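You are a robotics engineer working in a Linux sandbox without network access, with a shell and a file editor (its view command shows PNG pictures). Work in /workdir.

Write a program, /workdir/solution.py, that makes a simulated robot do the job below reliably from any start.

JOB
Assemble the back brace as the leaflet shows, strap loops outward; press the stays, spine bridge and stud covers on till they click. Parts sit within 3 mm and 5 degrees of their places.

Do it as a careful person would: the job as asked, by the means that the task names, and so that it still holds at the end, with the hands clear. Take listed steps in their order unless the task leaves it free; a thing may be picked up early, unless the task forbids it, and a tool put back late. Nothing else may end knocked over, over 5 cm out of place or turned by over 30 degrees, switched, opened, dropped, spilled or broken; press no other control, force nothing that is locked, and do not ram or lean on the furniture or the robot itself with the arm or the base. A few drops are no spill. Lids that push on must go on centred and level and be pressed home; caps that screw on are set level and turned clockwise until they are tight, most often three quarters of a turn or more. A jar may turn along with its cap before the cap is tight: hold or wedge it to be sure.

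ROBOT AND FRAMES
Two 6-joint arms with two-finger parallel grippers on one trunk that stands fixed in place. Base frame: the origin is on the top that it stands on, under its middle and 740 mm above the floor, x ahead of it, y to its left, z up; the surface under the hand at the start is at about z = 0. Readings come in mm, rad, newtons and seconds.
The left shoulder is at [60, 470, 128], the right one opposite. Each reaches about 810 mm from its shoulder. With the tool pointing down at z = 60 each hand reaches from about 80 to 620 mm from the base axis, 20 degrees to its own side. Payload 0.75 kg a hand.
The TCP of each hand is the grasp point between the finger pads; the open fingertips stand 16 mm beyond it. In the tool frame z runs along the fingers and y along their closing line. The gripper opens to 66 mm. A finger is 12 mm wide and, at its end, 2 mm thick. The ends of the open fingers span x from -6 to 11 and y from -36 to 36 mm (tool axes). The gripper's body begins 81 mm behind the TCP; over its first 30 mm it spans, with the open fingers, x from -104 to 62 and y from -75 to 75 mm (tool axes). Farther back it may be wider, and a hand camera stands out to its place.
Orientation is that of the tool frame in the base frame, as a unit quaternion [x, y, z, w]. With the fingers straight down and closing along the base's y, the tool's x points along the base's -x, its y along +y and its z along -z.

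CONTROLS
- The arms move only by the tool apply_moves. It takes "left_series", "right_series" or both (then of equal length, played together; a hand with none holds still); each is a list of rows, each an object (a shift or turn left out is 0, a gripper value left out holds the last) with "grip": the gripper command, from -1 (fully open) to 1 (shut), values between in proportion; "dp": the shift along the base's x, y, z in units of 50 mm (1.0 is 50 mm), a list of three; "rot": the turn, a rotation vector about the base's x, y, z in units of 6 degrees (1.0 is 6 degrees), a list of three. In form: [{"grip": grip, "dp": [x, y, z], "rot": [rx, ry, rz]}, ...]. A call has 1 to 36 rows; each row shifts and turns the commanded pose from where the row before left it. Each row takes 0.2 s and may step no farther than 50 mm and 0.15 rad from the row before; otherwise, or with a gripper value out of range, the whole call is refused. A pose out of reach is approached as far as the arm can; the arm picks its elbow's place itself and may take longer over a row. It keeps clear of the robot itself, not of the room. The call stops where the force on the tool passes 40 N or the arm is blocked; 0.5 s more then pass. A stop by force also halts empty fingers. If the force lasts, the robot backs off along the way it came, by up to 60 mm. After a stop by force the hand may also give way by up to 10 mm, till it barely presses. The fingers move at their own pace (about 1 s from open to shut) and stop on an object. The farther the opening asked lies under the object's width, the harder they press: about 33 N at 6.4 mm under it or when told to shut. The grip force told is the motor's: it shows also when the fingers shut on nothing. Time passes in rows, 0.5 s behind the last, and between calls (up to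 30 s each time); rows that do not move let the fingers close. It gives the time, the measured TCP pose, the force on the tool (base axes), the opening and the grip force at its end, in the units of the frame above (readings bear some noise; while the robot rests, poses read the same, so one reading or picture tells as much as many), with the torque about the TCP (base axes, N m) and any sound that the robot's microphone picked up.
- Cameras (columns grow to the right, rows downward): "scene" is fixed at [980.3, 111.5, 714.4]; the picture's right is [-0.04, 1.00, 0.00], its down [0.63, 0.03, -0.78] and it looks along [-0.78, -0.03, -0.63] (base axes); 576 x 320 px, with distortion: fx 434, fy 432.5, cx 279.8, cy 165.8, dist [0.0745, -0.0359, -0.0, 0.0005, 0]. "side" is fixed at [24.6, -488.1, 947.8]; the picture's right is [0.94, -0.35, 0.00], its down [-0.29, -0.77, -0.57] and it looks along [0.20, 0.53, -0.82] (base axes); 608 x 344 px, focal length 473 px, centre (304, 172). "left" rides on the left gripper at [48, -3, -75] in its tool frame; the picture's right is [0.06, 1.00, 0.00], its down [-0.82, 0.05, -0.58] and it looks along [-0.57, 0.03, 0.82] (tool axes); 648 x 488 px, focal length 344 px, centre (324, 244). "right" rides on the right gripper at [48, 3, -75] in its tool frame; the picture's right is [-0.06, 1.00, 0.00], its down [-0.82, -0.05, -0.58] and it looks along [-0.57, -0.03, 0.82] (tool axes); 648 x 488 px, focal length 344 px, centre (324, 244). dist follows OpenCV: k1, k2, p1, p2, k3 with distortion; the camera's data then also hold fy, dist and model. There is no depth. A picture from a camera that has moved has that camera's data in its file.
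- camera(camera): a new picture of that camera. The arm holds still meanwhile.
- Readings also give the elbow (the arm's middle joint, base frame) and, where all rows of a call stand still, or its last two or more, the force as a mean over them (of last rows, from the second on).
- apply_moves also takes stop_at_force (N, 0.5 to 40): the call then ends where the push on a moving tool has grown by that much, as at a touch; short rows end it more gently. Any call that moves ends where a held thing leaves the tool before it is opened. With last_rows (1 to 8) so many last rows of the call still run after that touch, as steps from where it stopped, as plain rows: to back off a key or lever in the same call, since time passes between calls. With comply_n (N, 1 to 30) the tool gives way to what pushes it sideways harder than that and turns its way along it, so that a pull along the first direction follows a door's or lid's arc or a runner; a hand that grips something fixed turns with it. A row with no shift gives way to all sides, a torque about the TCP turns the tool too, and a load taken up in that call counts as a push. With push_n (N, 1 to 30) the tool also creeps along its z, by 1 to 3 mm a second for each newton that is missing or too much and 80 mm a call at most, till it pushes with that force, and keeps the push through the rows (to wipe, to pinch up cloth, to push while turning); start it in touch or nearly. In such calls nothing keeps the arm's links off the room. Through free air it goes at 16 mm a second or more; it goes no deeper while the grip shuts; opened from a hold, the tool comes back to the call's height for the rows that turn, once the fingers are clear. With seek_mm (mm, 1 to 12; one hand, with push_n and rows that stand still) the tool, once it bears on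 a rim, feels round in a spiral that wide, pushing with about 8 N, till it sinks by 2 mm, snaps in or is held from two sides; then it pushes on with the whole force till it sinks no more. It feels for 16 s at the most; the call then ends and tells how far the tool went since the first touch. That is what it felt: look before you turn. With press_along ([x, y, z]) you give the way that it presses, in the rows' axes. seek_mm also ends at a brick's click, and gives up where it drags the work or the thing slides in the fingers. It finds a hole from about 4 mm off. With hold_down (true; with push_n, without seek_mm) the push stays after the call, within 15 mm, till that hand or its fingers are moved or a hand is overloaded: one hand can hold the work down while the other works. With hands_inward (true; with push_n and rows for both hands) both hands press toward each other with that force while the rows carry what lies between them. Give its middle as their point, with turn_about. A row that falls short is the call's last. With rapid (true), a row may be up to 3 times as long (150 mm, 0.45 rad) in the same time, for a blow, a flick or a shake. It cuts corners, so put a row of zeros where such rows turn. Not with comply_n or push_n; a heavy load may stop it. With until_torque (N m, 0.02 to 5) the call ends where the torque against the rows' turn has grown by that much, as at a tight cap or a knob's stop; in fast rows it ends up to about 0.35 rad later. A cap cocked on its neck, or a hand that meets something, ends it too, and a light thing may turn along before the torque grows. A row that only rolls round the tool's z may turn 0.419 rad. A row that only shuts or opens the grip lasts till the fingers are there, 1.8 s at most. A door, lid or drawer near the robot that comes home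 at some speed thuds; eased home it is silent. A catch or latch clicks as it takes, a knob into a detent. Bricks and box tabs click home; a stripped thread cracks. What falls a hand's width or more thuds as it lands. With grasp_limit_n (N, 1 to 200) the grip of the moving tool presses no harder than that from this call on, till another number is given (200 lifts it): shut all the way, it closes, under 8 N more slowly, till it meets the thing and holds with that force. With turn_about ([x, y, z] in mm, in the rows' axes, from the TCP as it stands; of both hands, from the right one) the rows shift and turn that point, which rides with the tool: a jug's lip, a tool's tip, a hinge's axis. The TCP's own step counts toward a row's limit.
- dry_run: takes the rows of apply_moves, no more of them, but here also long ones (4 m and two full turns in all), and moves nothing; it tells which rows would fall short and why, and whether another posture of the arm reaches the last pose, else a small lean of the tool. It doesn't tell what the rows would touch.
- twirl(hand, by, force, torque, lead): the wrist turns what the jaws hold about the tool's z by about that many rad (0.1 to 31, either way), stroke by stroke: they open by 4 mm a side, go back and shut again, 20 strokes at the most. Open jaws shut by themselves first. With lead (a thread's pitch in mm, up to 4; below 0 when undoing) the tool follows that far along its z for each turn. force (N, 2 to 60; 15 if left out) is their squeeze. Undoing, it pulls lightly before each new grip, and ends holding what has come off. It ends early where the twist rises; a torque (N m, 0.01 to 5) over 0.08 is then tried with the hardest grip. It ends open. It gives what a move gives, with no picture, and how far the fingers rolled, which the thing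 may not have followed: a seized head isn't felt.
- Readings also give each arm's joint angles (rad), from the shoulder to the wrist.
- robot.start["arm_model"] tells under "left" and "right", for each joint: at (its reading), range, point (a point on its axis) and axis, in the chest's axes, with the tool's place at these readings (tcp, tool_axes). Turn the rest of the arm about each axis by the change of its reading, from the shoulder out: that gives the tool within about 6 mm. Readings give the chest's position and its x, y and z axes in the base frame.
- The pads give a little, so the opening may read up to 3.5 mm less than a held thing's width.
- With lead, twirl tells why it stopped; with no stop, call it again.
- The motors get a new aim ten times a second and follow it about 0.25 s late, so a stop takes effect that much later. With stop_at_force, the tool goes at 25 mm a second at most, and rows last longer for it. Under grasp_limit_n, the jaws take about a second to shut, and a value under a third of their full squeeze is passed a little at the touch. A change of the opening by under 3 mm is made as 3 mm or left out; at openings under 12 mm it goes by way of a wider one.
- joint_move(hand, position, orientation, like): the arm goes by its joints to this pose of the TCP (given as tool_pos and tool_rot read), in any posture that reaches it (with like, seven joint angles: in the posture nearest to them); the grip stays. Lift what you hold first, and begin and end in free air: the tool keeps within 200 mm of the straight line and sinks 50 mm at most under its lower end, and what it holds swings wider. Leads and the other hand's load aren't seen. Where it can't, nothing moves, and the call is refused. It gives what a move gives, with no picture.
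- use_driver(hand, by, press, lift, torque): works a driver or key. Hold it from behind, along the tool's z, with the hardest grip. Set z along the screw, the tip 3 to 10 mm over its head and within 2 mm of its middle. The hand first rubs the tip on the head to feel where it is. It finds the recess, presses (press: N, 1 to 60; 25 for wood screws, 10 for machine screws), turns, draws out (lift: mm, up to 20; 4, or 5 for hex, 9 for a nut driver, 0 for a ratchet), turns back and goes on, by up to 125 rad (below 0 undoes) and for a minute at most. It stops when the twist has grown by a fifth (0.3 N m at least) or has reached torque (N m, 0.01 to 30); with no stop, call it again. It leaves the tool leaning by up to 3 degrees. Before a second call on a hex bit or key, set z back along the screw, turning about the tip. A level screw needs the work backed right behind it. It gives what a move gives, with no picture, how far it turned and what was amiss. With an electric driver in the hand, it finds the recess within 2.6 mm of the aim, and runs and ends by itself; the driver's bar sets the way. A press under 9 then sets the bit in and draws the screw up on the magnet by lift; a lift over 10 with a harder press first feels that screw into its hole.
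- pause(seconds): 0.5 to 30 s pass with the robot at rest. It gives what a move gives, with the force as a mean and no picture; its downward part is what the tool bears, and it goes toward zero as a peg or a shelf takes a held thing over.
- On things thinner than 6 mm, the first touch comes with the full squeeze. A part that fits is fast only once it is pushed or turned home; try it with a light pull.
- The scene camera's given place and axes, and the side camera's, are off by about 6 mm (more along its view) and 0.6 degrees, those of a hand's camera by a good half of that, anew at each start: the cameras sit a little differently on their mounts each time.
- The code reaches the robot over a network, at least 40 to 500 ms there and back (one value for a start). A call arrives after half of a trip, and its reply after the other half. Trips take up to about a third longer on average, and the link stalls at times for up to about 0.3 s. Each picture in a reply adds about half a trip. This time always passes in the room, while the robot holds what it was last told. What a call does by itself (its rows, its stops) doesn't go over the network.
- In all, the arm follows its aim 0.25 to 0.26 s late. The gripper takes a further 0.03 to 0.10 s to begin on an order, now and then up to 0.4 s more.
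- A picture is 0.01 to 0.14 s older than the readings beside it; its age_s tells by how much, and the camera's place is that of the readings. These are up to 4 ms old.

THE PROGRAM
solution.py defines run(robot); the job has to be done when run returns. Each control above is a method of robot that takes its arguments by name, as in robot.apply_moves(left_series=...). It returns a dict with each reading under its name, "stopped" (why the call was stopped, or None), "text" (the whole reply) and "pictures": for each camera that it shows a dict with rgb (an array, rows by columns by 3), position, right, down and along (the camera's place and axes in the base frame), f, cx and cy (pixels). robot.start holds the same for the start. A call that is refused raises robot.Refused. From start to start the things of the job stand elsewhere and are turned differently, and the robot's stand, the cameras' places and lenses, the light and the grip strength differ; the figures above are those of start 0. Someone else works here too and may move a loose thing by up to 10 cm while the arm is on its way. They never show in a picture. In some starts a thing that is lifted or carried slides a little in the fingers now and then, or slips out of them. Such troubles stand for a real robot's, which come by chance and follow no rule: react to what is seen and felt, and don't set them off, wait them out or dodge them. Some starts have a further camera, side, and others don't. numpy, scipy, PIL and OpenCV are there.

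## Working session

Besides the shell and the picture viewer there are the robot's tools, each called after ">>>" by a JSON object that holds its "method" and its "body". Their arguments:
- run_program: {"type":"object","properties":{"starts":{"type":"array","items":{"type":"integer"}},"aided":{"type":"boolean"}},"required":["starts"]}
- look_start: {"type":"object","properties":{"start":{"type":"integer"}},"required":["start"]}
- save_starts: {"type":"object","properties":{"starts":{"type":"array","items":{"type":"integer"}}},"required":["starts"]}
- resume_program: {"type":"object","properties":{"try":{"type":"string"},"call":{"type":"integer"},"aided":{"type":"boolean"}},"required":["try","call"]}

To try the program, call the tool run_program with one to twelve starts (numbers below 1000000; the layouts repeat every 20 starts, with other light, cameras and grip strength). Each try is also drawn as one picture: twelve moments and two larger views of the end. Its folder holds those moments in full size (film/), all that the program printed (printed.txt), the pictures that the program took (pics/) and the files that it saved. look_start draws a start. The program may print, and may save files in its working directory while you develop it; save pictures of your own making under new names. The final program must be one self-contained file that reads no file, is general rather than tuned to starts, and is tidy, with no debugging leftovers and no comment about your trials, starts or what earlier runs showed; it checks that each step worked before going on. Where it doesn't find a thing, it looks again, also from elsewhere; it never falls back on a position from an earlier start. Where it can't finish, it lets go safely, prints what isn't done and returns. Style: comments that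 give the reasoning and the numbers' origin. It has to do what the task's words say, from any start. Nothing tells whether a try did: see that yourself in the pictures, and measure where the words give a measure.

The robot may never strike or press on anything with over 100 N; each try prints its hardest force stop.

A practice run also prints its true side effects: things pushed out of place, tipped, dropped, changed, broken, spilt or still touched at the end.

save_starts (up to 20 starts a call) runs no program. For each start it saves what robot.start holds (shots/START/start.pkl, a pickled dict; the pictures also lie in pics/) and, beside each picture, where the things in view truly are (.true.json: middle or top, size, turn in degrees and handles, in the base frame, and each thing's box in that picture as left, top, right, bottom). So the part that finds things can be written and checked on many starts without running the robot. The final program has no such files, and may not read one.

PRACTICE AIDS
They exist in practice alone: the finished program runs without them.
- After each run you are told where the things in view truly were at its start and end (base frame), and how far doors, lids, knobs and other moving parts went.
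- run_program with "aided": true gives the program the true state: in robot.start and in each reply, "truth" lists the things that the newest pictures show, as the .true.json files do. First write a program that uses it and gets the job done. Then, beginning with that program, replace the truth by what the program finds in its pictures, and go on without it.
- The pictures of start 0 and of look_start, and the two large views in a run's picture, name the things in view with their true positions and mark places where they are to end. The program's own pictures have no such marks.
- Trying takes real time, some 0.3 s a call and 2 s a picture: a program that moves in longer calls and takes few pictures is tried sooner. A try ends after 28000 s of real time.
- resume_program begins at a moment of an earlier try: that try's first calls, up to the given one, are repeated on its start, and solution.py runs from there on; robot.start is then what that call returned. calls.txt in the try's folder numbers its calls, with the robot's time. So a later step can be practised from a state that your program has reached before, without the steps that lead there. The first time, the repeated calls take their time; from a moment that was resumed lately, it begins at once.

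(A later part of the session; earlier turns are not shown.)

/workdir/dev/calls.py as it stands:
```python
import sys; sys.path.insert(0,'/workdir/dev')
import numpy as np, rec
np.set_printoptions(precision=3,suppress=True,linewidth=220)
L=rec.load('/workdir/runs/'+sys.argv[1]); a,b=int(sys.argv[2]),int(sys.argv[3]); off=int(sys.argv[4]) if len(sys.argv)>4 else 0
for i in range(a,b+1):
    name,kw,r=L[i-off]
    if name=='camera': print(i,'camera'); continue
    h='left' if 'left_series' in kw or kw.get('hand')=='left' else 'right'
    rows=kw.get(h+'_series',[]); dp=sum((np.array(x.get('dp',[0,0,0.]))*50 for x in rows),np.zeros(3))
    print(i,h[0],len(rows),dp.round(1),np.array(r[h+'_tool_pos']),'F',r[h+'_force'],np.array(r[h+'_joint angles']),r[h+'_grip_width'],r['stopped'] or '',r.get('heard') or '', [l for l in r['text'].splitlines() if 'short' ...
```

```bash
cd /workdir; python dev/calls.py 029_start2 458 464 | cut -c1-170;  python dev/calls.py 029_start5 441 447 | cut -c1-170; python dev/calls.py 029_start5 504 509 | cut -c1-170;python dev/calls.py 029_start2 397 403 | cut -c1-170; grep -A12 "^4 spine" runs/029_start4/log.txt | cut -c1-250
```

```text
458 l 2 [  0.3 -12.6 -14.2] [125.8 -61.6  66. ] F [-0.3, 7.0, 0.3] [ 1.459  0.6    0.     1.232 -0.035  1.171 -0.119] 33.6   
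459 l 4 [  0.5   5.7 -33.3] [124.9 -61.6  39.6] F [0.3, 0.1, 2.5] [ 1.461  0.63   0.     1.272 -0.035  1.105 -0.12 ] 33.6   
460 l 1 [ 2.3 -6.3  6.9] [124.7 -62.4  39.9] F [-1.0, 6.0, 0.3] [ 1.461  0.63   0.     1.272 -0.035  1.1   -0.122] 33.6   
461 l 5 [ -0.4   6.2 -22.6] [124.6 -60.7  23.6] F [-0.8, -1.3, 2.4] [ 1.461  0.649  0.     1.297 -0.031  1.065 -0.124] 33.6   
462 l 3 [-0.1 -1.1 -2.2] [124.7 -59.7  19.2] F [0.1, 3.0, 1.3] [ 1.459  0.658  0.     1.297 -0.031  1.065 -0.124] 33.6   
463 l 3 [ 0.1 -1.3 -1.6] [124.8 -60.   17.8] F [-0.8, 2.4, 1.5] [ 1.459  0.66   0.     1.297 -0.031  1.061 -0.124] 33.6   
464 l 3 [-1.7 -1.3 -1.6] [124.7 -59.3  14.4] F [-0.7, 7.0, 0.5] [ 1.459  0.667  0.     1.295 -0.031  1.061 -0.124] 33.6   
441 l 4 [  0.8   1.4 -38.3] [78.3 -8.7 40.4] F [0.5, -0.1, 2.6] [1.447 0.686 0.    1.196 0.206 1.492 0.613] 33.6   
442 l 1 [ 0.2 -1.8 10. ] [78.2 -7.3 37. ] F [1.3, -7.1, -1.0] [1.449 0.686 0.    1.206 0.202 1.482 0.62 ] 33.6   
443 l 6 [  0.6   1.8 -26.2] [77.4 -8.2 25.4] F [0.2, -1.1, 0.7] [1.449 0.696 0.    1.229 0.209 1.44  0.607] 33.6   
444 l 3 [ 1.7 -0.  -2.5] [77.4 -8.5 22.8] F [-0.4, -0.5, 2.1] [1.449 0.7   0.    1.23  0.209 1.435 0.604] 33.6   
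445 l 3 [-0.   0.1 -2.4] [77.1 -6.2 18.3] F [0.1, 2.9, 0.8] [1.449 0.71  0.    1.23  0.209 1.442 0.606] 33.6   
446 l 3 [ 0.4 -1.1 -1.6] [77.4 -6.3 16.7] F [-0.9, 4.1, 1.7] [1.449 0.712 0.    1.23  0.209 1.438 0.606] 33.6   
447 l 2 [ 0.1 -1.1 -1.6] [77.1 -5.8 14. ] F [-1.7, 7.2, 2.4] [1.449 0.719 0.    1.23  0.209 1.438 0.606] 33.5   
504 l 4 [ -1.    3.4 -23. ] [196.7 -96.3  53.6] F [-0.6, 2.6, 0.7] [1.332 0.656 0.    1.208 0.005 0.946 0.016] 34.0   
505 l 1 [ 0.6 -1.1  8.7] [196.9 -96.7  53.1] F [1.1, -1.8, -0.4] [1.332 0.656 0.    1.21  0.005 0.941 0.016] 34.0   
506 l 6 [ -0.1   1.  -25. ] [197.7 -96.5  39.5] F [0.3, 0.2, 1.6] [1.332 0.668 0.    1.236 0.002 0.895 0.021] 34.0   
507 l 3 [-0.6  0.1 -2.7] [197.7 -96.3  36.6] F [0.1, -0.2, 1.4] [1.332 0.672 0.    1.241 0.002 0.888 0.021] 34.0   
508 l 3 [ 0.   0.1 -2.6] [196.9 -94.4  31.5] F [-1.6, 3.4, 0.9] [1.332 0.679 0.    1.246 0.003 0.887 0.023] 34.0   
509 l 2 [ 0.3 -1.  -1.6] [196.6 -93.6  27.6] F [-1.6, 6.4, 0.6] [1.332 0.684 0.    1.246 0.003 0.888 0.021] 34.0   
397 l 2 [  0.7   4.7 -21.3] [152.8  -2.   68.2] F [-0.4, -1.1, 1.9] [ 1.4    0.527  0.     1.347 -0.059  1.306  0.091] 33.9   
398 l 4 [ -0.2   0.  -27.9] [152.8  -2.5  39.3] F [1.0, -0.7, 2.0] [ 1.4    0.562  0.     1.389 -0.059  1.227  0.091] 33.9   
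399 l 1 [ 0.5 -5.5  3.7] [152.9  -3.2  37.9] F [-1.2, 6.3, 0.0] [ 1.4    0.571  0.     1.382 -0.059  1.234  0.091] 33.9   
400 l 5 [ -0.5   5.1 -19.3] [152.6  -2.   25.1] F [0.3, -1.1, 2.6] [ 1.4    0.581  0.     1.408 -0.059  1.192  0.091] 33.9   
401 l 3 [ 0.2 -1.5 -2.5] [152.8  -1.9  21.2] F [0.3, 1.1, 1.0] [ 1.4    0.588  0.     1.408 -0.059  1.189  0.091] 33.9   
402 l 3 [-0.9 -1.2 -2. ] [152.5  -1.5  17.3] F [-1.1, 6.8, 0.7] [ 1.4    0.597  0.     1.408 -0.061  1.187  0.091] 33.9   
403 l 3 [ 1.3 -1.1 -1.6] [152.5  -1.6  15.2] F [-0.9, 6.7, 1.1] [ 1.4    0.602  0.     1.405 -0.061  1.187  0.091] 33.9   
4 spine bridge [-155.    0.   17.] ('right', (0, 2.5, 0, 10), 3.3, True)
   lying #41 160 1.0 1.0 [-0.3 -0.5  0.3  0.2  0.3  0.2] z 16.9
   down @353 z 20.3 F [-0.  1.  3.] w 48.1 [-0.4 -0.1 -0.1]   
   shut @354 z 20.0 F [0. 1. 5.] w 35.1    
   held #42 143 0.93 0.45 [-0.2  0.7  0.3  0.1 -0.4 -0. ] z 56.8
   panel #42 164 0.8 0.58 [ 0.6  0.4 -0.2  0.  -0.   0.1] z -0.2
   lowered 9.2 @367 z 33.0 F [ 1.  0. 10.] w 35.1    [[-1.0,0.8,-9.3],[-1.0,0.7,-9.3],[-1.5,0.3,-9.3],[-1.9,-0.1,-9.2]]
   held #43 141 0.94 0.32 [-0.   0.  -0.   0.2  0.1 -0. ] z 53.3
   panel #43 158 0.8 0.56 [-0.1 -0.1 -0.2  0.  -0.   0. ] z -0.2
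   lowered 1.4 @383 z 25.2 F [-1. -2. 12.] w 35.1    [[-0.4,0.9,-9.2],[0.2,0.2,-7.7],[0.6,-0.2,-6.8],[0.9,-0.2,-6.3],[1.3,0.2,-1.8],[1.3,0.0,-1.6],[1.3,0.0,-1.5],[1.2,0.0,-1.4]]
   seated #44 153 1.0 1.0 [-0.2 -0.3  1.6  0.1  0.2 -0.1] z 22.6
   touch right (0, 10.0, 0, 10) 0.9 @401 z 31.8 F [ 2. -1. 12.] w 21.8    [[-1.3,0.8,-2.2],[-1.2,0.5,-1.2],[-1.1,0.4,-1.0],[-1.2,0.4,-0.9],[-1.3,0.4,-0.9]]
   pushed @405 z 30.9 F [ 2.  3. 26.] w 21.4 [-0.7  1.4 -0.1]  snap [[-0.0,2.0,12.0,0.2,0.5,-0.1],[-1.0,0.0,12.0,0.4,0.8,-0.1],[-2.0,1.0,18.0,0.5,1.1,-0.0],[2.0,3.0,26.0,0.7,1.0,0.9]]
```

```bash
cd /workdir; ls; wc -l src/*.py; cat dev/stub.sh; cat dev/harness.py; cat dev/build.py; cat dev/digest.py; df -h /workdir | tail -1
```

```text
crop.py
dev
mont.py
pics
runs
shots
show.py
solution.py
src
start0
    11 src/0_head.py
    82 src/a_math.py
   124 src/b_shape.py
   187 src/c_parts.py
   187 src/d_view.py
    38 src/e_fingers.py
   406 src/f_arm.py
   109 src/g_room.py
   245 src/h_find.py
   151 src/i_plan.py
   476 src/j_job.py
  2016 total
#!/bin/bash
# usage: stub.sh [drive arguments]
printf "import sys; sys.path.insert(0,'/workdir/dev')\nfrom harness import *\ndef run(robot): drive(robot,$1)\n" > /workdir/solution.py
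from exp import *
cv2.setNumThreads(1)
import exp,os,time,sys
LOG=open('log.txt','w',buffering=1) if '/runs/' in os.getcwd() else sys.stdout
import builtins,core
def print(*a): builtins.print(*a,file=LOG)
def both(*a): print(*a); builtins.print(*a)
core.print=both
Job.debug_plan=lambda self,n,p,t,final: print(n,p.kind.name+'*'*p.kind.stances.index(p.kind),p.pose[:3,3].round(),t and (t.arm.hand,t.grip.label,round(float(t.cost),1),final))
def dv(self,view):
    KEPT.append(keep(view)); KEPT[-1]['call']=self.robot.n; KEPT[-1]['bodies']=[(p.kind.name,p.pose) for p in self.parts()]; KEPT[-1]['rgb']=cv2.imencode('.png',view.rgb)[1]
    if not self.loose and not self.fitted: KEPT[-1]['view']=view
def dfit(self,what,T,fit,view,picture=True):
    d=inv(T)@fit.pose
    print('  ',what,f'#{len(KEPT)-1}',fit.count,round(fit.support,2),round(fit.weakest,2),pose6(d).round(1),'z %.1f'%fit.pose[2,3])
    KEPT[-1].setdefault('fits',[]).append((what,fit.pose,T))
    if picture: cv2.imwrite(f'fit_{len(KEPT)-1:03d}_{what}.jpg',draw(view,[fit],1.5))
Job.debug_view=dv; Job.debug_fit=dfit
Job.debug_mark=lambda self,**k: KEPT[-1].update(k)
TR=[]; OFFSET=[0]; import resource
Arm.debug_trace=lambda self,m: TR.append(m.round(1).tolist())
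def dsay(self,a,t,miss=None):
    print('  ',t,f'@{self.robot.n}','z %.1f'%tip(a)[2],'F',a.force.round(0),'w',a.opening,'' if miss is None else miss.round(1),a.reply['stopped'] or '',a.reply.get('heard') or '',str(TR).replace(' ','') if TR else ''); TR.clear()
Job.debug_say=dsay
Job.debug_stock=lambda self: print('   stock',len(self.loose),'of',19-len(self.fitted),[(p.kind.name[:1]+p.kind.name[-3:]+'*'*p.kind.stances.index(p.kind),*p.pose[:3,3].round().astype(int).tolist(),round(tilt_of(p.pose)/DEG)) for p in self.loose if p.kind.upright in(PULLEY,CAP,COVER) or self.fitted])
import core
NAMES={k:v for k,v in vars(core).items() if isinstance(v,(Kind,Shape))}
Rec.shapes={id(v):(v,k) for k,v in NAMES.items()}
def save(job):
    for j in KEPT:
        if 'view' in j: j['camera']=j.pop('view').camera
    pickle.dump(dict(views=KEPT,offset=OFFSET[0],stands=[a.stand() for a in job.arms]),open('views.pkl','wb'))
def ck(job,name):
    checkpoint(job.robot,name,job)
def load_ck(robot,run,name):
    import glob
    return restore(robot,glob.glob(f'/workdir/runs/{run}/ck_*_{name}.pkl')[0],NAMES)
def drive(robot,resume=None,until=19):
    t=time.process_time(); job=load_ck(Rec(robot),resume[0],f's{resume[1]}') if resume else Job(Rec(robot))
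    OFFSET[0]=job.robot.n
    for a in job.arms: a.__dict__.setdefault('astray',False)
    try:
        if not resume: job.begin(); save(job)
        for n in range(resume[1] if resume else 0,until): ck(job,f's{n}'); job.step(n)
    except Trouble as e: both('GIVING UP',e)
    finally:
        job.finish()
        save(job); both('done',len(job.fitted),'cpu',round(time.process_time()-t),'MB',resource.getrusage(0).ru_maxrss//1024)
import glob,re,sys
parts=[''.join(l for l in open(p) if '#DEBUG' not in l).strip('\n') for p in sorted(glob.glob('/workdir/src/*.py'))]
text=parts[0]+'\n\n'+'\n\n\n'.join(parts[1:])+'\n'
text=re.sub(r'\n{4,}','\n\n\n',text)
compile(text,'solution.py','exec')
open(sys.argv[1] if len(sys.argv)>1 else '/workdir/solution.py','w').write(text)
print(len(text.splitlines()),'lines; longest',max(map(len,text.splitlines())),'debug' in text.lower())
import sys,re,glob
import numpy as np
for pat in sys.argv[1:]:
  for d in sorted(glob.glob(f'/workdir/runs/{pat}*')):
    out=[]; step='?'; clicks=[]; prev=''
    for l in open(d+'/log.txt'):
        l=l.rstrip(); w=l.split()
        if re.match(r'\d+ ',l):
            step=w[0]; m=re.search(r"\), ([\d.]+), (True|False)",l)
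            if m and float(m[1])>9.5 or '*' in l or 'None' in l: out.append(f'[{l[:70]}]')
        elif w[0]=='Step': out.append('!'+l[5:60])
        elif w[0] in('lying','seated','held'):
            s=float(w[3]); v=np.array(re.search(r'\[(.*?)\]',l)[1].split(),float)
            if s<(0.72 if w[0]!='held' else 0.6) or np.abs(v[:3]).max()>2.5 or np.abs(v[3:]).max()>3: out.append(f'{step}:{w[0]}{w[1]} {s} {v.round(1).tolist()}'.replace(', ',','))
        elif w[0]=='down':
            v=np.array(re.findall(r'\[(.*?)\]',l)[1].split(),float)
            if np.abs(v).max()>1.7: out.append(f'{step}:down{w[1]}{v.tolist()}'.replace(', ',','))
        elif w[0]=='lowered':
            if float(w[1])>2: out.append(f'{step}:low {w[1]}')
        elif w[0]=='travel' and (w[1]!='80' or w[2]=='True'): out.append(f'{step}:tr{w[1]}{w[2][0]}')
        elif w[0]=='pushed':
            clicks.append(re.search(r'F \[.*?(\d+)\.\]',l)[1]+('' if 'snap' in l else '?'))
        elif w[0]=='stock' and w[1]!=w[3]: out.append('STOCK '+w[1]+'/'+w[3])
    print(d.split('/')[-1],'clicks',' '.join(clicks),'|',' '.join(out))
/dev/vda        252G  4.0G   78G   5% /
```

```bash
cd /workdir; cat src/0_head.py src/f_arm.py
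```

```text
"""Assembles the back brace as its leaflet shows: four stays, the spine bridge, two pulley carriers
with their strap loops outward, six pulleys, two pulley covers and four stud covers.

The guides take in misses of little more than a millimetre, while the arms' readings are out by
several mm and degrees.  So each arm first learns its errors from hand-camera views of the panel,
and all work is then done in the panel's frame.  The table is surveyed, and each part is looked at
again before it is gripped, in the fingers together with its place, and after it has been let go.
A part that has to click counts as fitted only when the click has been heard.  Whatever goes wrong
leads to a fresh survey and another try.
"""

# ----------------------------------------------------------------------------------------------
# An arm: its kinematics, what its readings get wrong, and moves that allow for its friction.
# ----------------------------------------------------------------------------------------------

DOWN = np.diag([-1.0, 1.0, -1.0])  # fingers straight down, closing along y
FULL_OPENING = 66.0
WRIST_FOLD, WRIST_REACH = 215.0, 566.0  # shoulder to wrist; the controller gives about 180 to 575
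MAST_BERTH = 85.0  # the mast's radius of 22, half the wrist's width of 90, and some room
HOVER = 70.0  # fingertips' height for a close look; the studs reach 39 mm
RUN_IN = 26.0  # mm that Arm.settle needs above its target
ROW_SHIFT, ROW_TURN = 35.0, 0.135  # below the 50 mm and 0.15 rad that a row may step
# A moving joint trails its command by its friction over its stiffness, and all rest a little off
# it for their weight (rad, shoulder to wrist; read off slow sweeps to and fro).
FRICTION = np.array([4.5, 11.5, 7.0, 4.0, 2.5, 5.0]) / 1000
STIFFNESS = np.array([43, 265, 227, 10.4, 37, 10.4]) * 1000  # N mm for each rad
DROOP = np.array([0.0, 0.039, 0.033, 0.1, 0.05, 0.0]) / 1000  # rad for each mm of the gripper's lever


class Trouble(Exception):
    """A step went wrong in a way that a fresh look and another try may mend."""


def orthonormal(columns):
    left, _, right = np.linalg.svd(np.transpose(columns))
    return left @ right


def leaning(yaw=0.0, pitch=0.0):
    """Tool axes, turned by yaw from DOWN, with the fingertips swung away from the camera by pitch."""
    return rot(Z * yaw) @ rot(-Y * pitch) @ DOWN


def turning(axes, points, about):
    """The step of a pose at `about` for a unit turn round each axis: one column each."""
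    return np.vstack([np.cross(axes, about - points).T, np.transpose(axes)])


def shifting(pivot, about):
    """Turns a step of a body about the pivot into the same step about another point."""
    return np.c_[np.eye(6, 3), turning(np.eye(3), pivot, about)]


class Chain:
    """The six joints as robot.start["arm_model"] gives them."""

    def __init__(self, model, chest):
        self.used = [i for i, (low, high) in enumerate(model["range"]) if low < high]
        self.at, self.range, self.points, self.axes = (
            np.array(model[key], float)[self.used] for key in ("at", "range", "point", "axis"))
        self.points, self.axes = self.points + chest, unit(self.axes)
        self.tool = pose(np.add(model["tcp"], chest), orthonormal(model["tool_axes"]))
        self.shoulder = self.points[1]
        self.wrist = apply(inv(self.tool), self.points[4])

    def forward(self, joints):
        """The tool's pose, and each joint's axis and a point on it."""
        T, axes, points = np.eye(4), np.empty((6, 3)), np.empty((6, 3))
        for i, (axis, point) in enumerate(zip(self.axes, self.points)):
            axes[i], points[i] = T[:3, :3] @ axis, apply(T, point)
            turn = rot(axis * (joints[i] - self.at[i]))
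            T = T @ pose(point - turn @ point, turn)
        return T @ self.tool, axes, points

    def inverse(self, target, joints):
        """Newton's method from the given joints on."""
        for _ in range(40):
            T, axes, points = self.forward(joints)
            step = np.linalg.solve(turning(axes, points, T[:3, 3]), gap(target, T))
            largest = np.abs(step).max()
            joints = joints + step * min(1, 0.4 / max(largest, 1e-9))
            if largest < 1e-4:
                return joints
        raise Trouble("the arm cannot reach where it has to go")

    def stretch(self, target):
        return np.linalg.norm(apply(target, self.wrist) - self.shoulder)

    def posture(self, target):
        """The joints that reach the pose with the elbow up."""
        out, now = apply(target, self.wrist) - self.shoulder, self.points[4] - self.shoulder
        swing = wrap(np.arctan2(out[1], out[0]) - np.arctan2(now[1], now[0]))
        joints = self.at + np.eye(6)[0] * swing * self.axes[0, 2]
        T, axes, _ = self.forward(joints)
        joints[5] += wrap(yaw_of(target) - yaw_of(T)) * np.sign(axes[5, 2])
        joints = self.inverse(target, joints)
        joints[5] = wrap(joints[5])
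        return joints

    def within(self, joints, margin):
        return ((joints > self.range[:, 0] + margin) & (joints < self.range[:, 1] - margin)).all()

    def reaches(self, target):
        """Whether the pose can be planned for, with enough to spare for corrections."""
        out = (apply(target, self.wrist) - self.shoulder)[:2]
        # The mast stands at the origin, and the arm's links pass over the line from shoulder to wrist.
        berth = np.linalg.norm(self.shoulder[:2] + out * np.clip(-self.shoulder[:2] @ out / (out @ out), 0, 1))
        if berth > MAST_BERTH and WRIST_FOLD < self.stretch(target) <= WRIST_REACH + 4:
            with contextlib.suppress(Trouble):
                joints = self.posture(target)
                return self.within(joints, 0.12) and joints[4] > 0.5  # a straight wrist steers badly
        return False


class Arm:
    """Poses are true ones, in the frame in which the panel is located, unless they are called read."""

    # Unknown at the start: the joints' zeros (the robot's data give 2 to 6 degrees in all), where
    # the arm stands from the panel, and what the fingers leave open about the camera's mount.
    PRIOR = np.diag(1 / np.r_[(np.array([0.1, 1.5, 1.5, 3.0, 2.5, 3.0]) * DEG) ** 2,
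                              np.diag(spread(40, 40, 6, 0.4, 0.4, 6)), np.diag(spread(0.4, 0.4, 0.6, 0.2, 0.2, 0.2))])
    UNEXPLAINED = spread(0.2, 0.2, 0.2, 0.06, 0.06, 0.06)  # of the camera's pose, once these are known

    def __init__(self, robot, hand):
        self.robot, self.hand = robot, hand
        self.side = 1 if hand == "left" else -1
        start = robot.start
        self.chain = Chain(start["arm_model"][hand], np.array(start["chest position"]))
        self.base = np.eye(4)  # the robot's base frame in the world frame, roughly
        self.errors, self.covariance = np.zeros(18), np.linalg.inv(self.PRIOR)
        self.sightings = []
        self.clicks = 0
        self.astray = False  # whether the commanded pose is another than the rows add up to
        self.joints = self.chain.at
        self.note(start)
        self.find_mount(start["pictures"].get(hand) or robot.camera(camera=hand)["pictures"][hand])
        self.drift, self.friction = np.zeros(6), FRICTION
        self.take_aim()

    # Readings and their errors.

    def call(self, control, **arguments):
        try:
            reply = getattr(self.robot, control)(**arguments)
        except self.robot.Refused as refusal:
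            raise Trouble(f"the robot refused: {refusal}") from None
        self.clicks += any(sound in str(reply.get("heard")) for sound in ("snap", "click"))
        self.astray |= "out of reach" in reply["text"]
        if self.hand + "_tool_pos" in reply:
            self.note(reply)
        return reply

    def note(self, reply):
        read = pose(reply[self.hand + "_tool_pos"], Rotation.from_quat(reply[self.hand + "_tool_rot"]).as_matrix())
        self.joints = self.chain.inverse(read, np.array(reply[self.hand + "_joint angles"])[self.chain.used])
        self.opening = reply[self.hand + "_grip_width"]
        self.force = np.array(reply[self.hand + "_force"])
        self.reply = reply  #DEBUG

    def stand(self):
        shoulder = pose(self.chain.shoulder)
        return nudged(self.base @ shoulder, self.errors[6:12]) @ inv(shoulder)

    def tool(self, joints=None):
        return self.stand() @ self.chain.forward((self.joints if joints is None else joints) + self.errors[:6])[0]

    def rates(self, joints, about):
        """The step of a pose that rides with the tool at `about`, for a unit turn of each joint."""
        _, axes, points = self.chain.forward(joints + self.errors[:6])
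        stand = self.stand()
        return turning(axes @ stand[:3, :3].T, apply(stand, points), about)

    def solve(self, target, near=None):
        """The readings at which the tool truly has that pose."""
        target = inv(self.stand()) @ target
        return (self.chain.posture(target) if near is None else self.chain.inverse(target, near + self.errors[:6])) - self.errors[:6]

    def reaches(self, target):
        return self.chain.reaches(inv(self.stand()) @ target)

    def stretch(self, target):
        return self.chain.stretch(inv(self.stand()) @ target)

    def shoulder(self):
        return apply(self.stand(), self.chain.shoulder)

    def overhead(self, T, height):
        """T with the fingertips at least that high, drawn toward the shoulder if the reach demands it."""
        T = raised(T, max(height - apply(T, TIP)[2], 0))
        inward = unit((self.shoulder() - T[:3, 3]) * [1, 1, 0])
        for _ in range(100):
            if self.stretch(T) > WRIST_REACH + 4:
                T = pose(2 * inward) @ T
            else:
                break
        return T

    def hover(self, tool):
        """Where to look from before going to that pose.  Drawn back along its own axis, a leaning
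        hand keeps the spot in the picture."""
        height = max(HOVER - apply(tool, TIP)[2], RUN_IN)
        return self.overhead(tool @ pose(Z * height / min(tool[2, 2], -0.6)), HOVER)

    # The camera.

    def find_mount(self, picture):
        """The camera's true pose on the gripper, from where it sees the fingers."""
        camera = pose(picture["position"], orthonormal([picture[key] for key in ("right", "down", "along")]))
        self.read_mount = inv(self.chain.forward(self.joints)[0]) @ camera
        guess = inv(self.read_mount)
        lever = shifting(np.zeros(3), guess[:3, 3])
        fit = Fit([View(picture, np.eye(4))], finger_shape(self.opening), guess,
                  lever @ spread(2.2, 2.2, 4.5, 0.35, 0.35, 0.35) @ lever.T)
        self.finger_mount = inv(fit.pose)

    def camera(self, joints):
        """The camera's pose, and its step for each of the unknown errors."""
        tool = self.tool(joints)
        camera = tool @ nudged(self.finger_mount, self.errors[12:])
        about = camera[:3, 3]
        stand = shifting(self.shoulder(), about)
        return camera, np.c_[self.rates(joints, about), stand, np.kron(np.eye(2), tool[:3, :3])]

    def look(self):
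        picture = self.call("camera", camera=self.hand)["pictures"][self.hand]
        camera = pose(picture["position"], orthonormal([picture[key] for key in ("right", "down", "along")]))
        joints = self.chain.inverse(camera @ inv(self.read_mount), self.joints)
        view = View(picture, self.camera(joints)[0])
        view.arm, view.joints, view.opening = self, joints, self.opening
        view.free = free_of_fingers(view, self.finger_mount, self.opening)
        return view

    def sight(self, view, guess=None):
        """Fits the panel to a view.  Returns the fit and the camera's pose that it implies.
         A guess is a camera pose and its covariance about the world's origin."""
        camera, rates = self.camera(view.joints)
        if guess is None:
            lever = shifting(camera[:3, 3], np.zeros(3))
            guess = camera, lever @ (rates @ self.covariance @ rates.T + 2 * self.UNEXPLAINED) @ lever.T
        view.camera = guess[0]
        fit = Fit([view], PANEL, np.eye(4), guess[1])
        view.camera = camera
        return fit, inv(fit.pose) @ guess[0]

    def learn(self, view, fit, camera):
        """Adds a sighting and solves for the errors again, from all sightings so far."""
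        lever = shifting(camera[:3, 3], np.zeros(3))
        information = lever.T @ fit.information @ lever
        information = np.linalg.solve(np.eye(6) + information @ self.UNEXPLAINED, information)
        self.sightings.append((view.joints, camera, information))
        for _ in range(4):
            normal, pull = self.PRIOR.copy(), -self.PRIOR @ self.errors
            for joints, seen, information in self.sightings:
                expected, rates = self.camera(joints)
                miss = gap(seen, expected)
                weight = 1 if seen is camera and _ < 2 else 1 / (1 + miss @ information @ miss / 20)
                normal += weight * rates.T @ information @ rates
                pull += weight * rates.T @ information @ miss
            self.covariance = np.linalg.inv(normal)
            self.errors = self.errors + self.covariance @ pull
        view.camera = self.camera(view.joints)[0]

    # Moving.

    def sag(self, joints):
        """How far each joint rests off its command, for the weight that hangs from it."""
        return self.drift - DROOP * self.rates(joints, apply(self.tool(joints), -120 * Z))[2]

    def take_aim(self):
        """Rows count from the commanded pose, which is unknown at the start and after a row has been
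        stopped or has fallen short.  A move by joints to where the arm stands anyway sets it."""
        self.astray = False
        self.command = self.joints - self.sag(self.joints)
        self.aim = self.chain.forward(self.command)[0]
        like = np.zeros(7)
        like[self.chain.used] = self.command
        with contextlib.suppress(Trouble):  # the aim is then some mm out, which the drift takes up
            self.call("joint_move", hand=self.hand, position=list(self.aim[:3, 3]), like=list(like),
                      orientation=list(Rotation.from_matrix(self.aim[:3, :3]).as_quat()))

    def rows(self, rows):
        return self.call("apply_moves", **{self.hand + "_series": rows})

    def send(self, commands, opening=None, rest=1, shift=ROW_SHIFT):
        """Takes the commanded joints through the given ones."""
        rows = []
        for command in commands:
            change, pace = command - self.command, 0
            for joints in np.linspace(self.command, command, 5):
                T, axes, points = self.chain.forward(joints)
                step = turning(axes, points, T[:3, 3]) @ change
                pace = max(pace, np.linalg.norm(step[:3]) / shift, np.linalg.norm(step[3:]) / ROW_TURN)
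            count = int(max(pace, np.abs(change).max() / ROW_TURN)) + 1
            for joints in np.linspace(self.command, command, count + 1)[1:]:
                aim = self.chain.forward(joints)[0]
                step = gap(aim, self.aim)
                rows.append({"dp": list(step[:3] / 50), "rot": list(step[3:] / (6 * DEG))})
                self.aim = aim
            self.command = command
        rows += [{} for _ in range(rest)]
        if opening is not None:
            rows[0]["grip"] = 1 - 2 * opening / FULL_OPENING
        for first in range(0, len(rows), 36):
            stopped = self.rows(rows[first:first + 36])["stopped"]
            if stopped:
                self.rows([{"dp": [0, 0, 0.3]}] * 2 + [{}])  # a move by joints has to begin in free air
                self.take_aim()
                raise Trouble(f"the {self.hand} arm was stopped: {stopped}")

    def follow(self, path, **options):
        """Takes the readings through the given joints: each command leads by its joint's friction."""
        commands, before = [], self.joints
        for joints in path:
            went, before = joints - before, joints
            commands.append(joints - self.sag(joints) + self.friction * np.clip(went / (0.3 * FRICTION), -1, 1))
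        self.send(commands, **options)
        miss = np.clip(self.joints - path[-1], -0.008, 0.008) * (np.abs(went) > 2 * FRICTION)
        self.drift = self.drift + 0.15 * miss
        self.friction = np.clip(self.friction - 0.1 * miss * np.sign(went), FRICTION / 2, FRICTION * 2)

    def straight(self, target, pitch=20.0):
        """Joints along the straight line from the tool to the target."""
        start, path = self.tool(), [self.joints]
        step = gap(target, start)
        count = int(np.linalg.norm(step[:3]) / pitch) + 1
        for share in np.arange(1, count + 1) / count:
            path.append(self.solve(nudged(start, step * share), path[-1]))
        return path[1:]

    def slide(self, target, **options):
        self.follow(self.straight(target), **options)

    def miss(self, target, point):
        return apply(target, point) - apply(self.tool(), point)

    def sink(self, depth, target=None, point=TIP, gain=0.5):
        """A short step down, steering a point of the tool toward its place in the target pose.

        Going down keeps shoulder, elbow and wrist sliding, so they follow small corrections; the
        controller scatters their aims by half a millimetre, hence the gain.  The other joints
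        stand still, and are taken across their play only where they are out."""
        now = self.tool()
        rates = self.rates(self.joints, apply(now, point))
        across = unit(rates[:3, 0])
        miss = np.zeros(3) if target is None else self.miss(target, point) * [1, 1, 0]
        shift = gain * (miss - across * (miss @ across)) - Z * depth
        change = np.linalg.solve(rates, np.r_[shift, 0, 0, 0])
        command = self.command + change
        turns = np.zeros(6)
        if abs(miss @ across) > 0.25:
            turns[0] = miss @ across / np.linalg.norm(rates[:3, 0])
        yaw = 0 if target is None else gap(target, now)[5] - turns[0] * rates[5, 0]
        if abs(yaw) > 0.25 * DEG:
            turns[5] = yaw / rates[5, 5]
        still = [0, 3, 5]
        turns += change * (np.abs(change) > 0.001)
        command[still] = (self.joints - self.sag(self.joints) + turns + 0.8 * self.friction * np.sign(turns))[still]
        self.send([command], shift=2.0)

    def settle(self, target, point=TIP, steps=4):
        """Comes down on the target in steps of 2.5 mm."""
        final = self.solve(target, self.joints)
        above = self.solve(raised(target, 2.5 * steps), final)
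        self.follow([self.solve(raised(target, 2.5 * steps + 14), above)], rest=0)
        self.follow([above], shift=6.0)
        for left in range(steps, 0, -1):
            self.sink(max(1.6, -self.miss(target, point)[2] / left), target, point, 0.8 if left == steps else 0.5)
            if self.miss(target, point)[2] > -0.8:
                break
        return self.miss(target, point)

    def lower(self, target, point=TIP, entry=0.0, stop=0.0):
        """Comes down to `stop` mm above the target, or till something bears about 5 N (the arm gives
        0.9 N for each mm that it lags), and returns the height that is left.  Below the entry the
        work guides the hand, so it is steered no longer."""
        self.settle(raised(target, entry + 3), point)
        lag, height = 0.0, -self.miss(target, point)[2]
        while height > stop + 0.6 and lag < (5.5 if self.force[2] > 3.5 else 9):
            guided = height < entry - 3.5
            depth = np.clip(height - stop, 2, 4) if guided and lag < 1.5 else 2.0
            self.sink(depth, None if guided else target, point)
            before, height = height, -self.miss(target, point)[2]
            lag = max(lag + depth - (before - height), 0)
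            self.debug_trace(self.miss(target, point))  #DEBUG
        return height

    def relax(self):
        """Takes back whatever the arm bears on."""
        self.follow([self.joints], shift=8.0)

    def jaws(self, opening):
        self.rows([{"grip": 1 - 2 * opening / FULL_OPENING}])

    def push(self, joints, force):
        """Bears straight down at those joints' pose.  The arm is a spring that is softer in some
        directions than in others, so each joint is commanded past them by its own share."""
        torques = -force * self.rates(joints, apply(self.tool(joints), TIP))[2]
        self.send([joints - self.sag(joints) + torques / STIFFNESS], shift=4.0)

    def press(self, forces):
        """Bears down with these forces in turn till something clicks.  A push that is not straight
        does not get the work home, and a stretched arm is so stiff along its length that a millimetre
        makes 8 N; so wherever the fingertips stray, the next push aims back.  From 30 N on it also
        rocks a little, which frees both the work and the joints' friction."""
        start = aim = self.tool()
        joints, short = self.joints, 0.0
        rock = unit(np.cross(self.rates(joints, start[:3, 3])[:3, 0], Z))
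        for force in forces:
            if self.clicks:
                break
            rock = -rock
            joints = self.solve(pose(rock * (force >= 30)) @ aim, joints)
            self.push(joints, force + short)
            short = np.clip(short + 0.6 * (force - self.force[2]), -8, 8)
            aim = pose(0.7 * self.miss(start, TIP) * [1, 1, 0]) @ aim
            self.debug_trace(np.r_[self.force.round(), self.miss(start, TIP)])  #DEBUG
```

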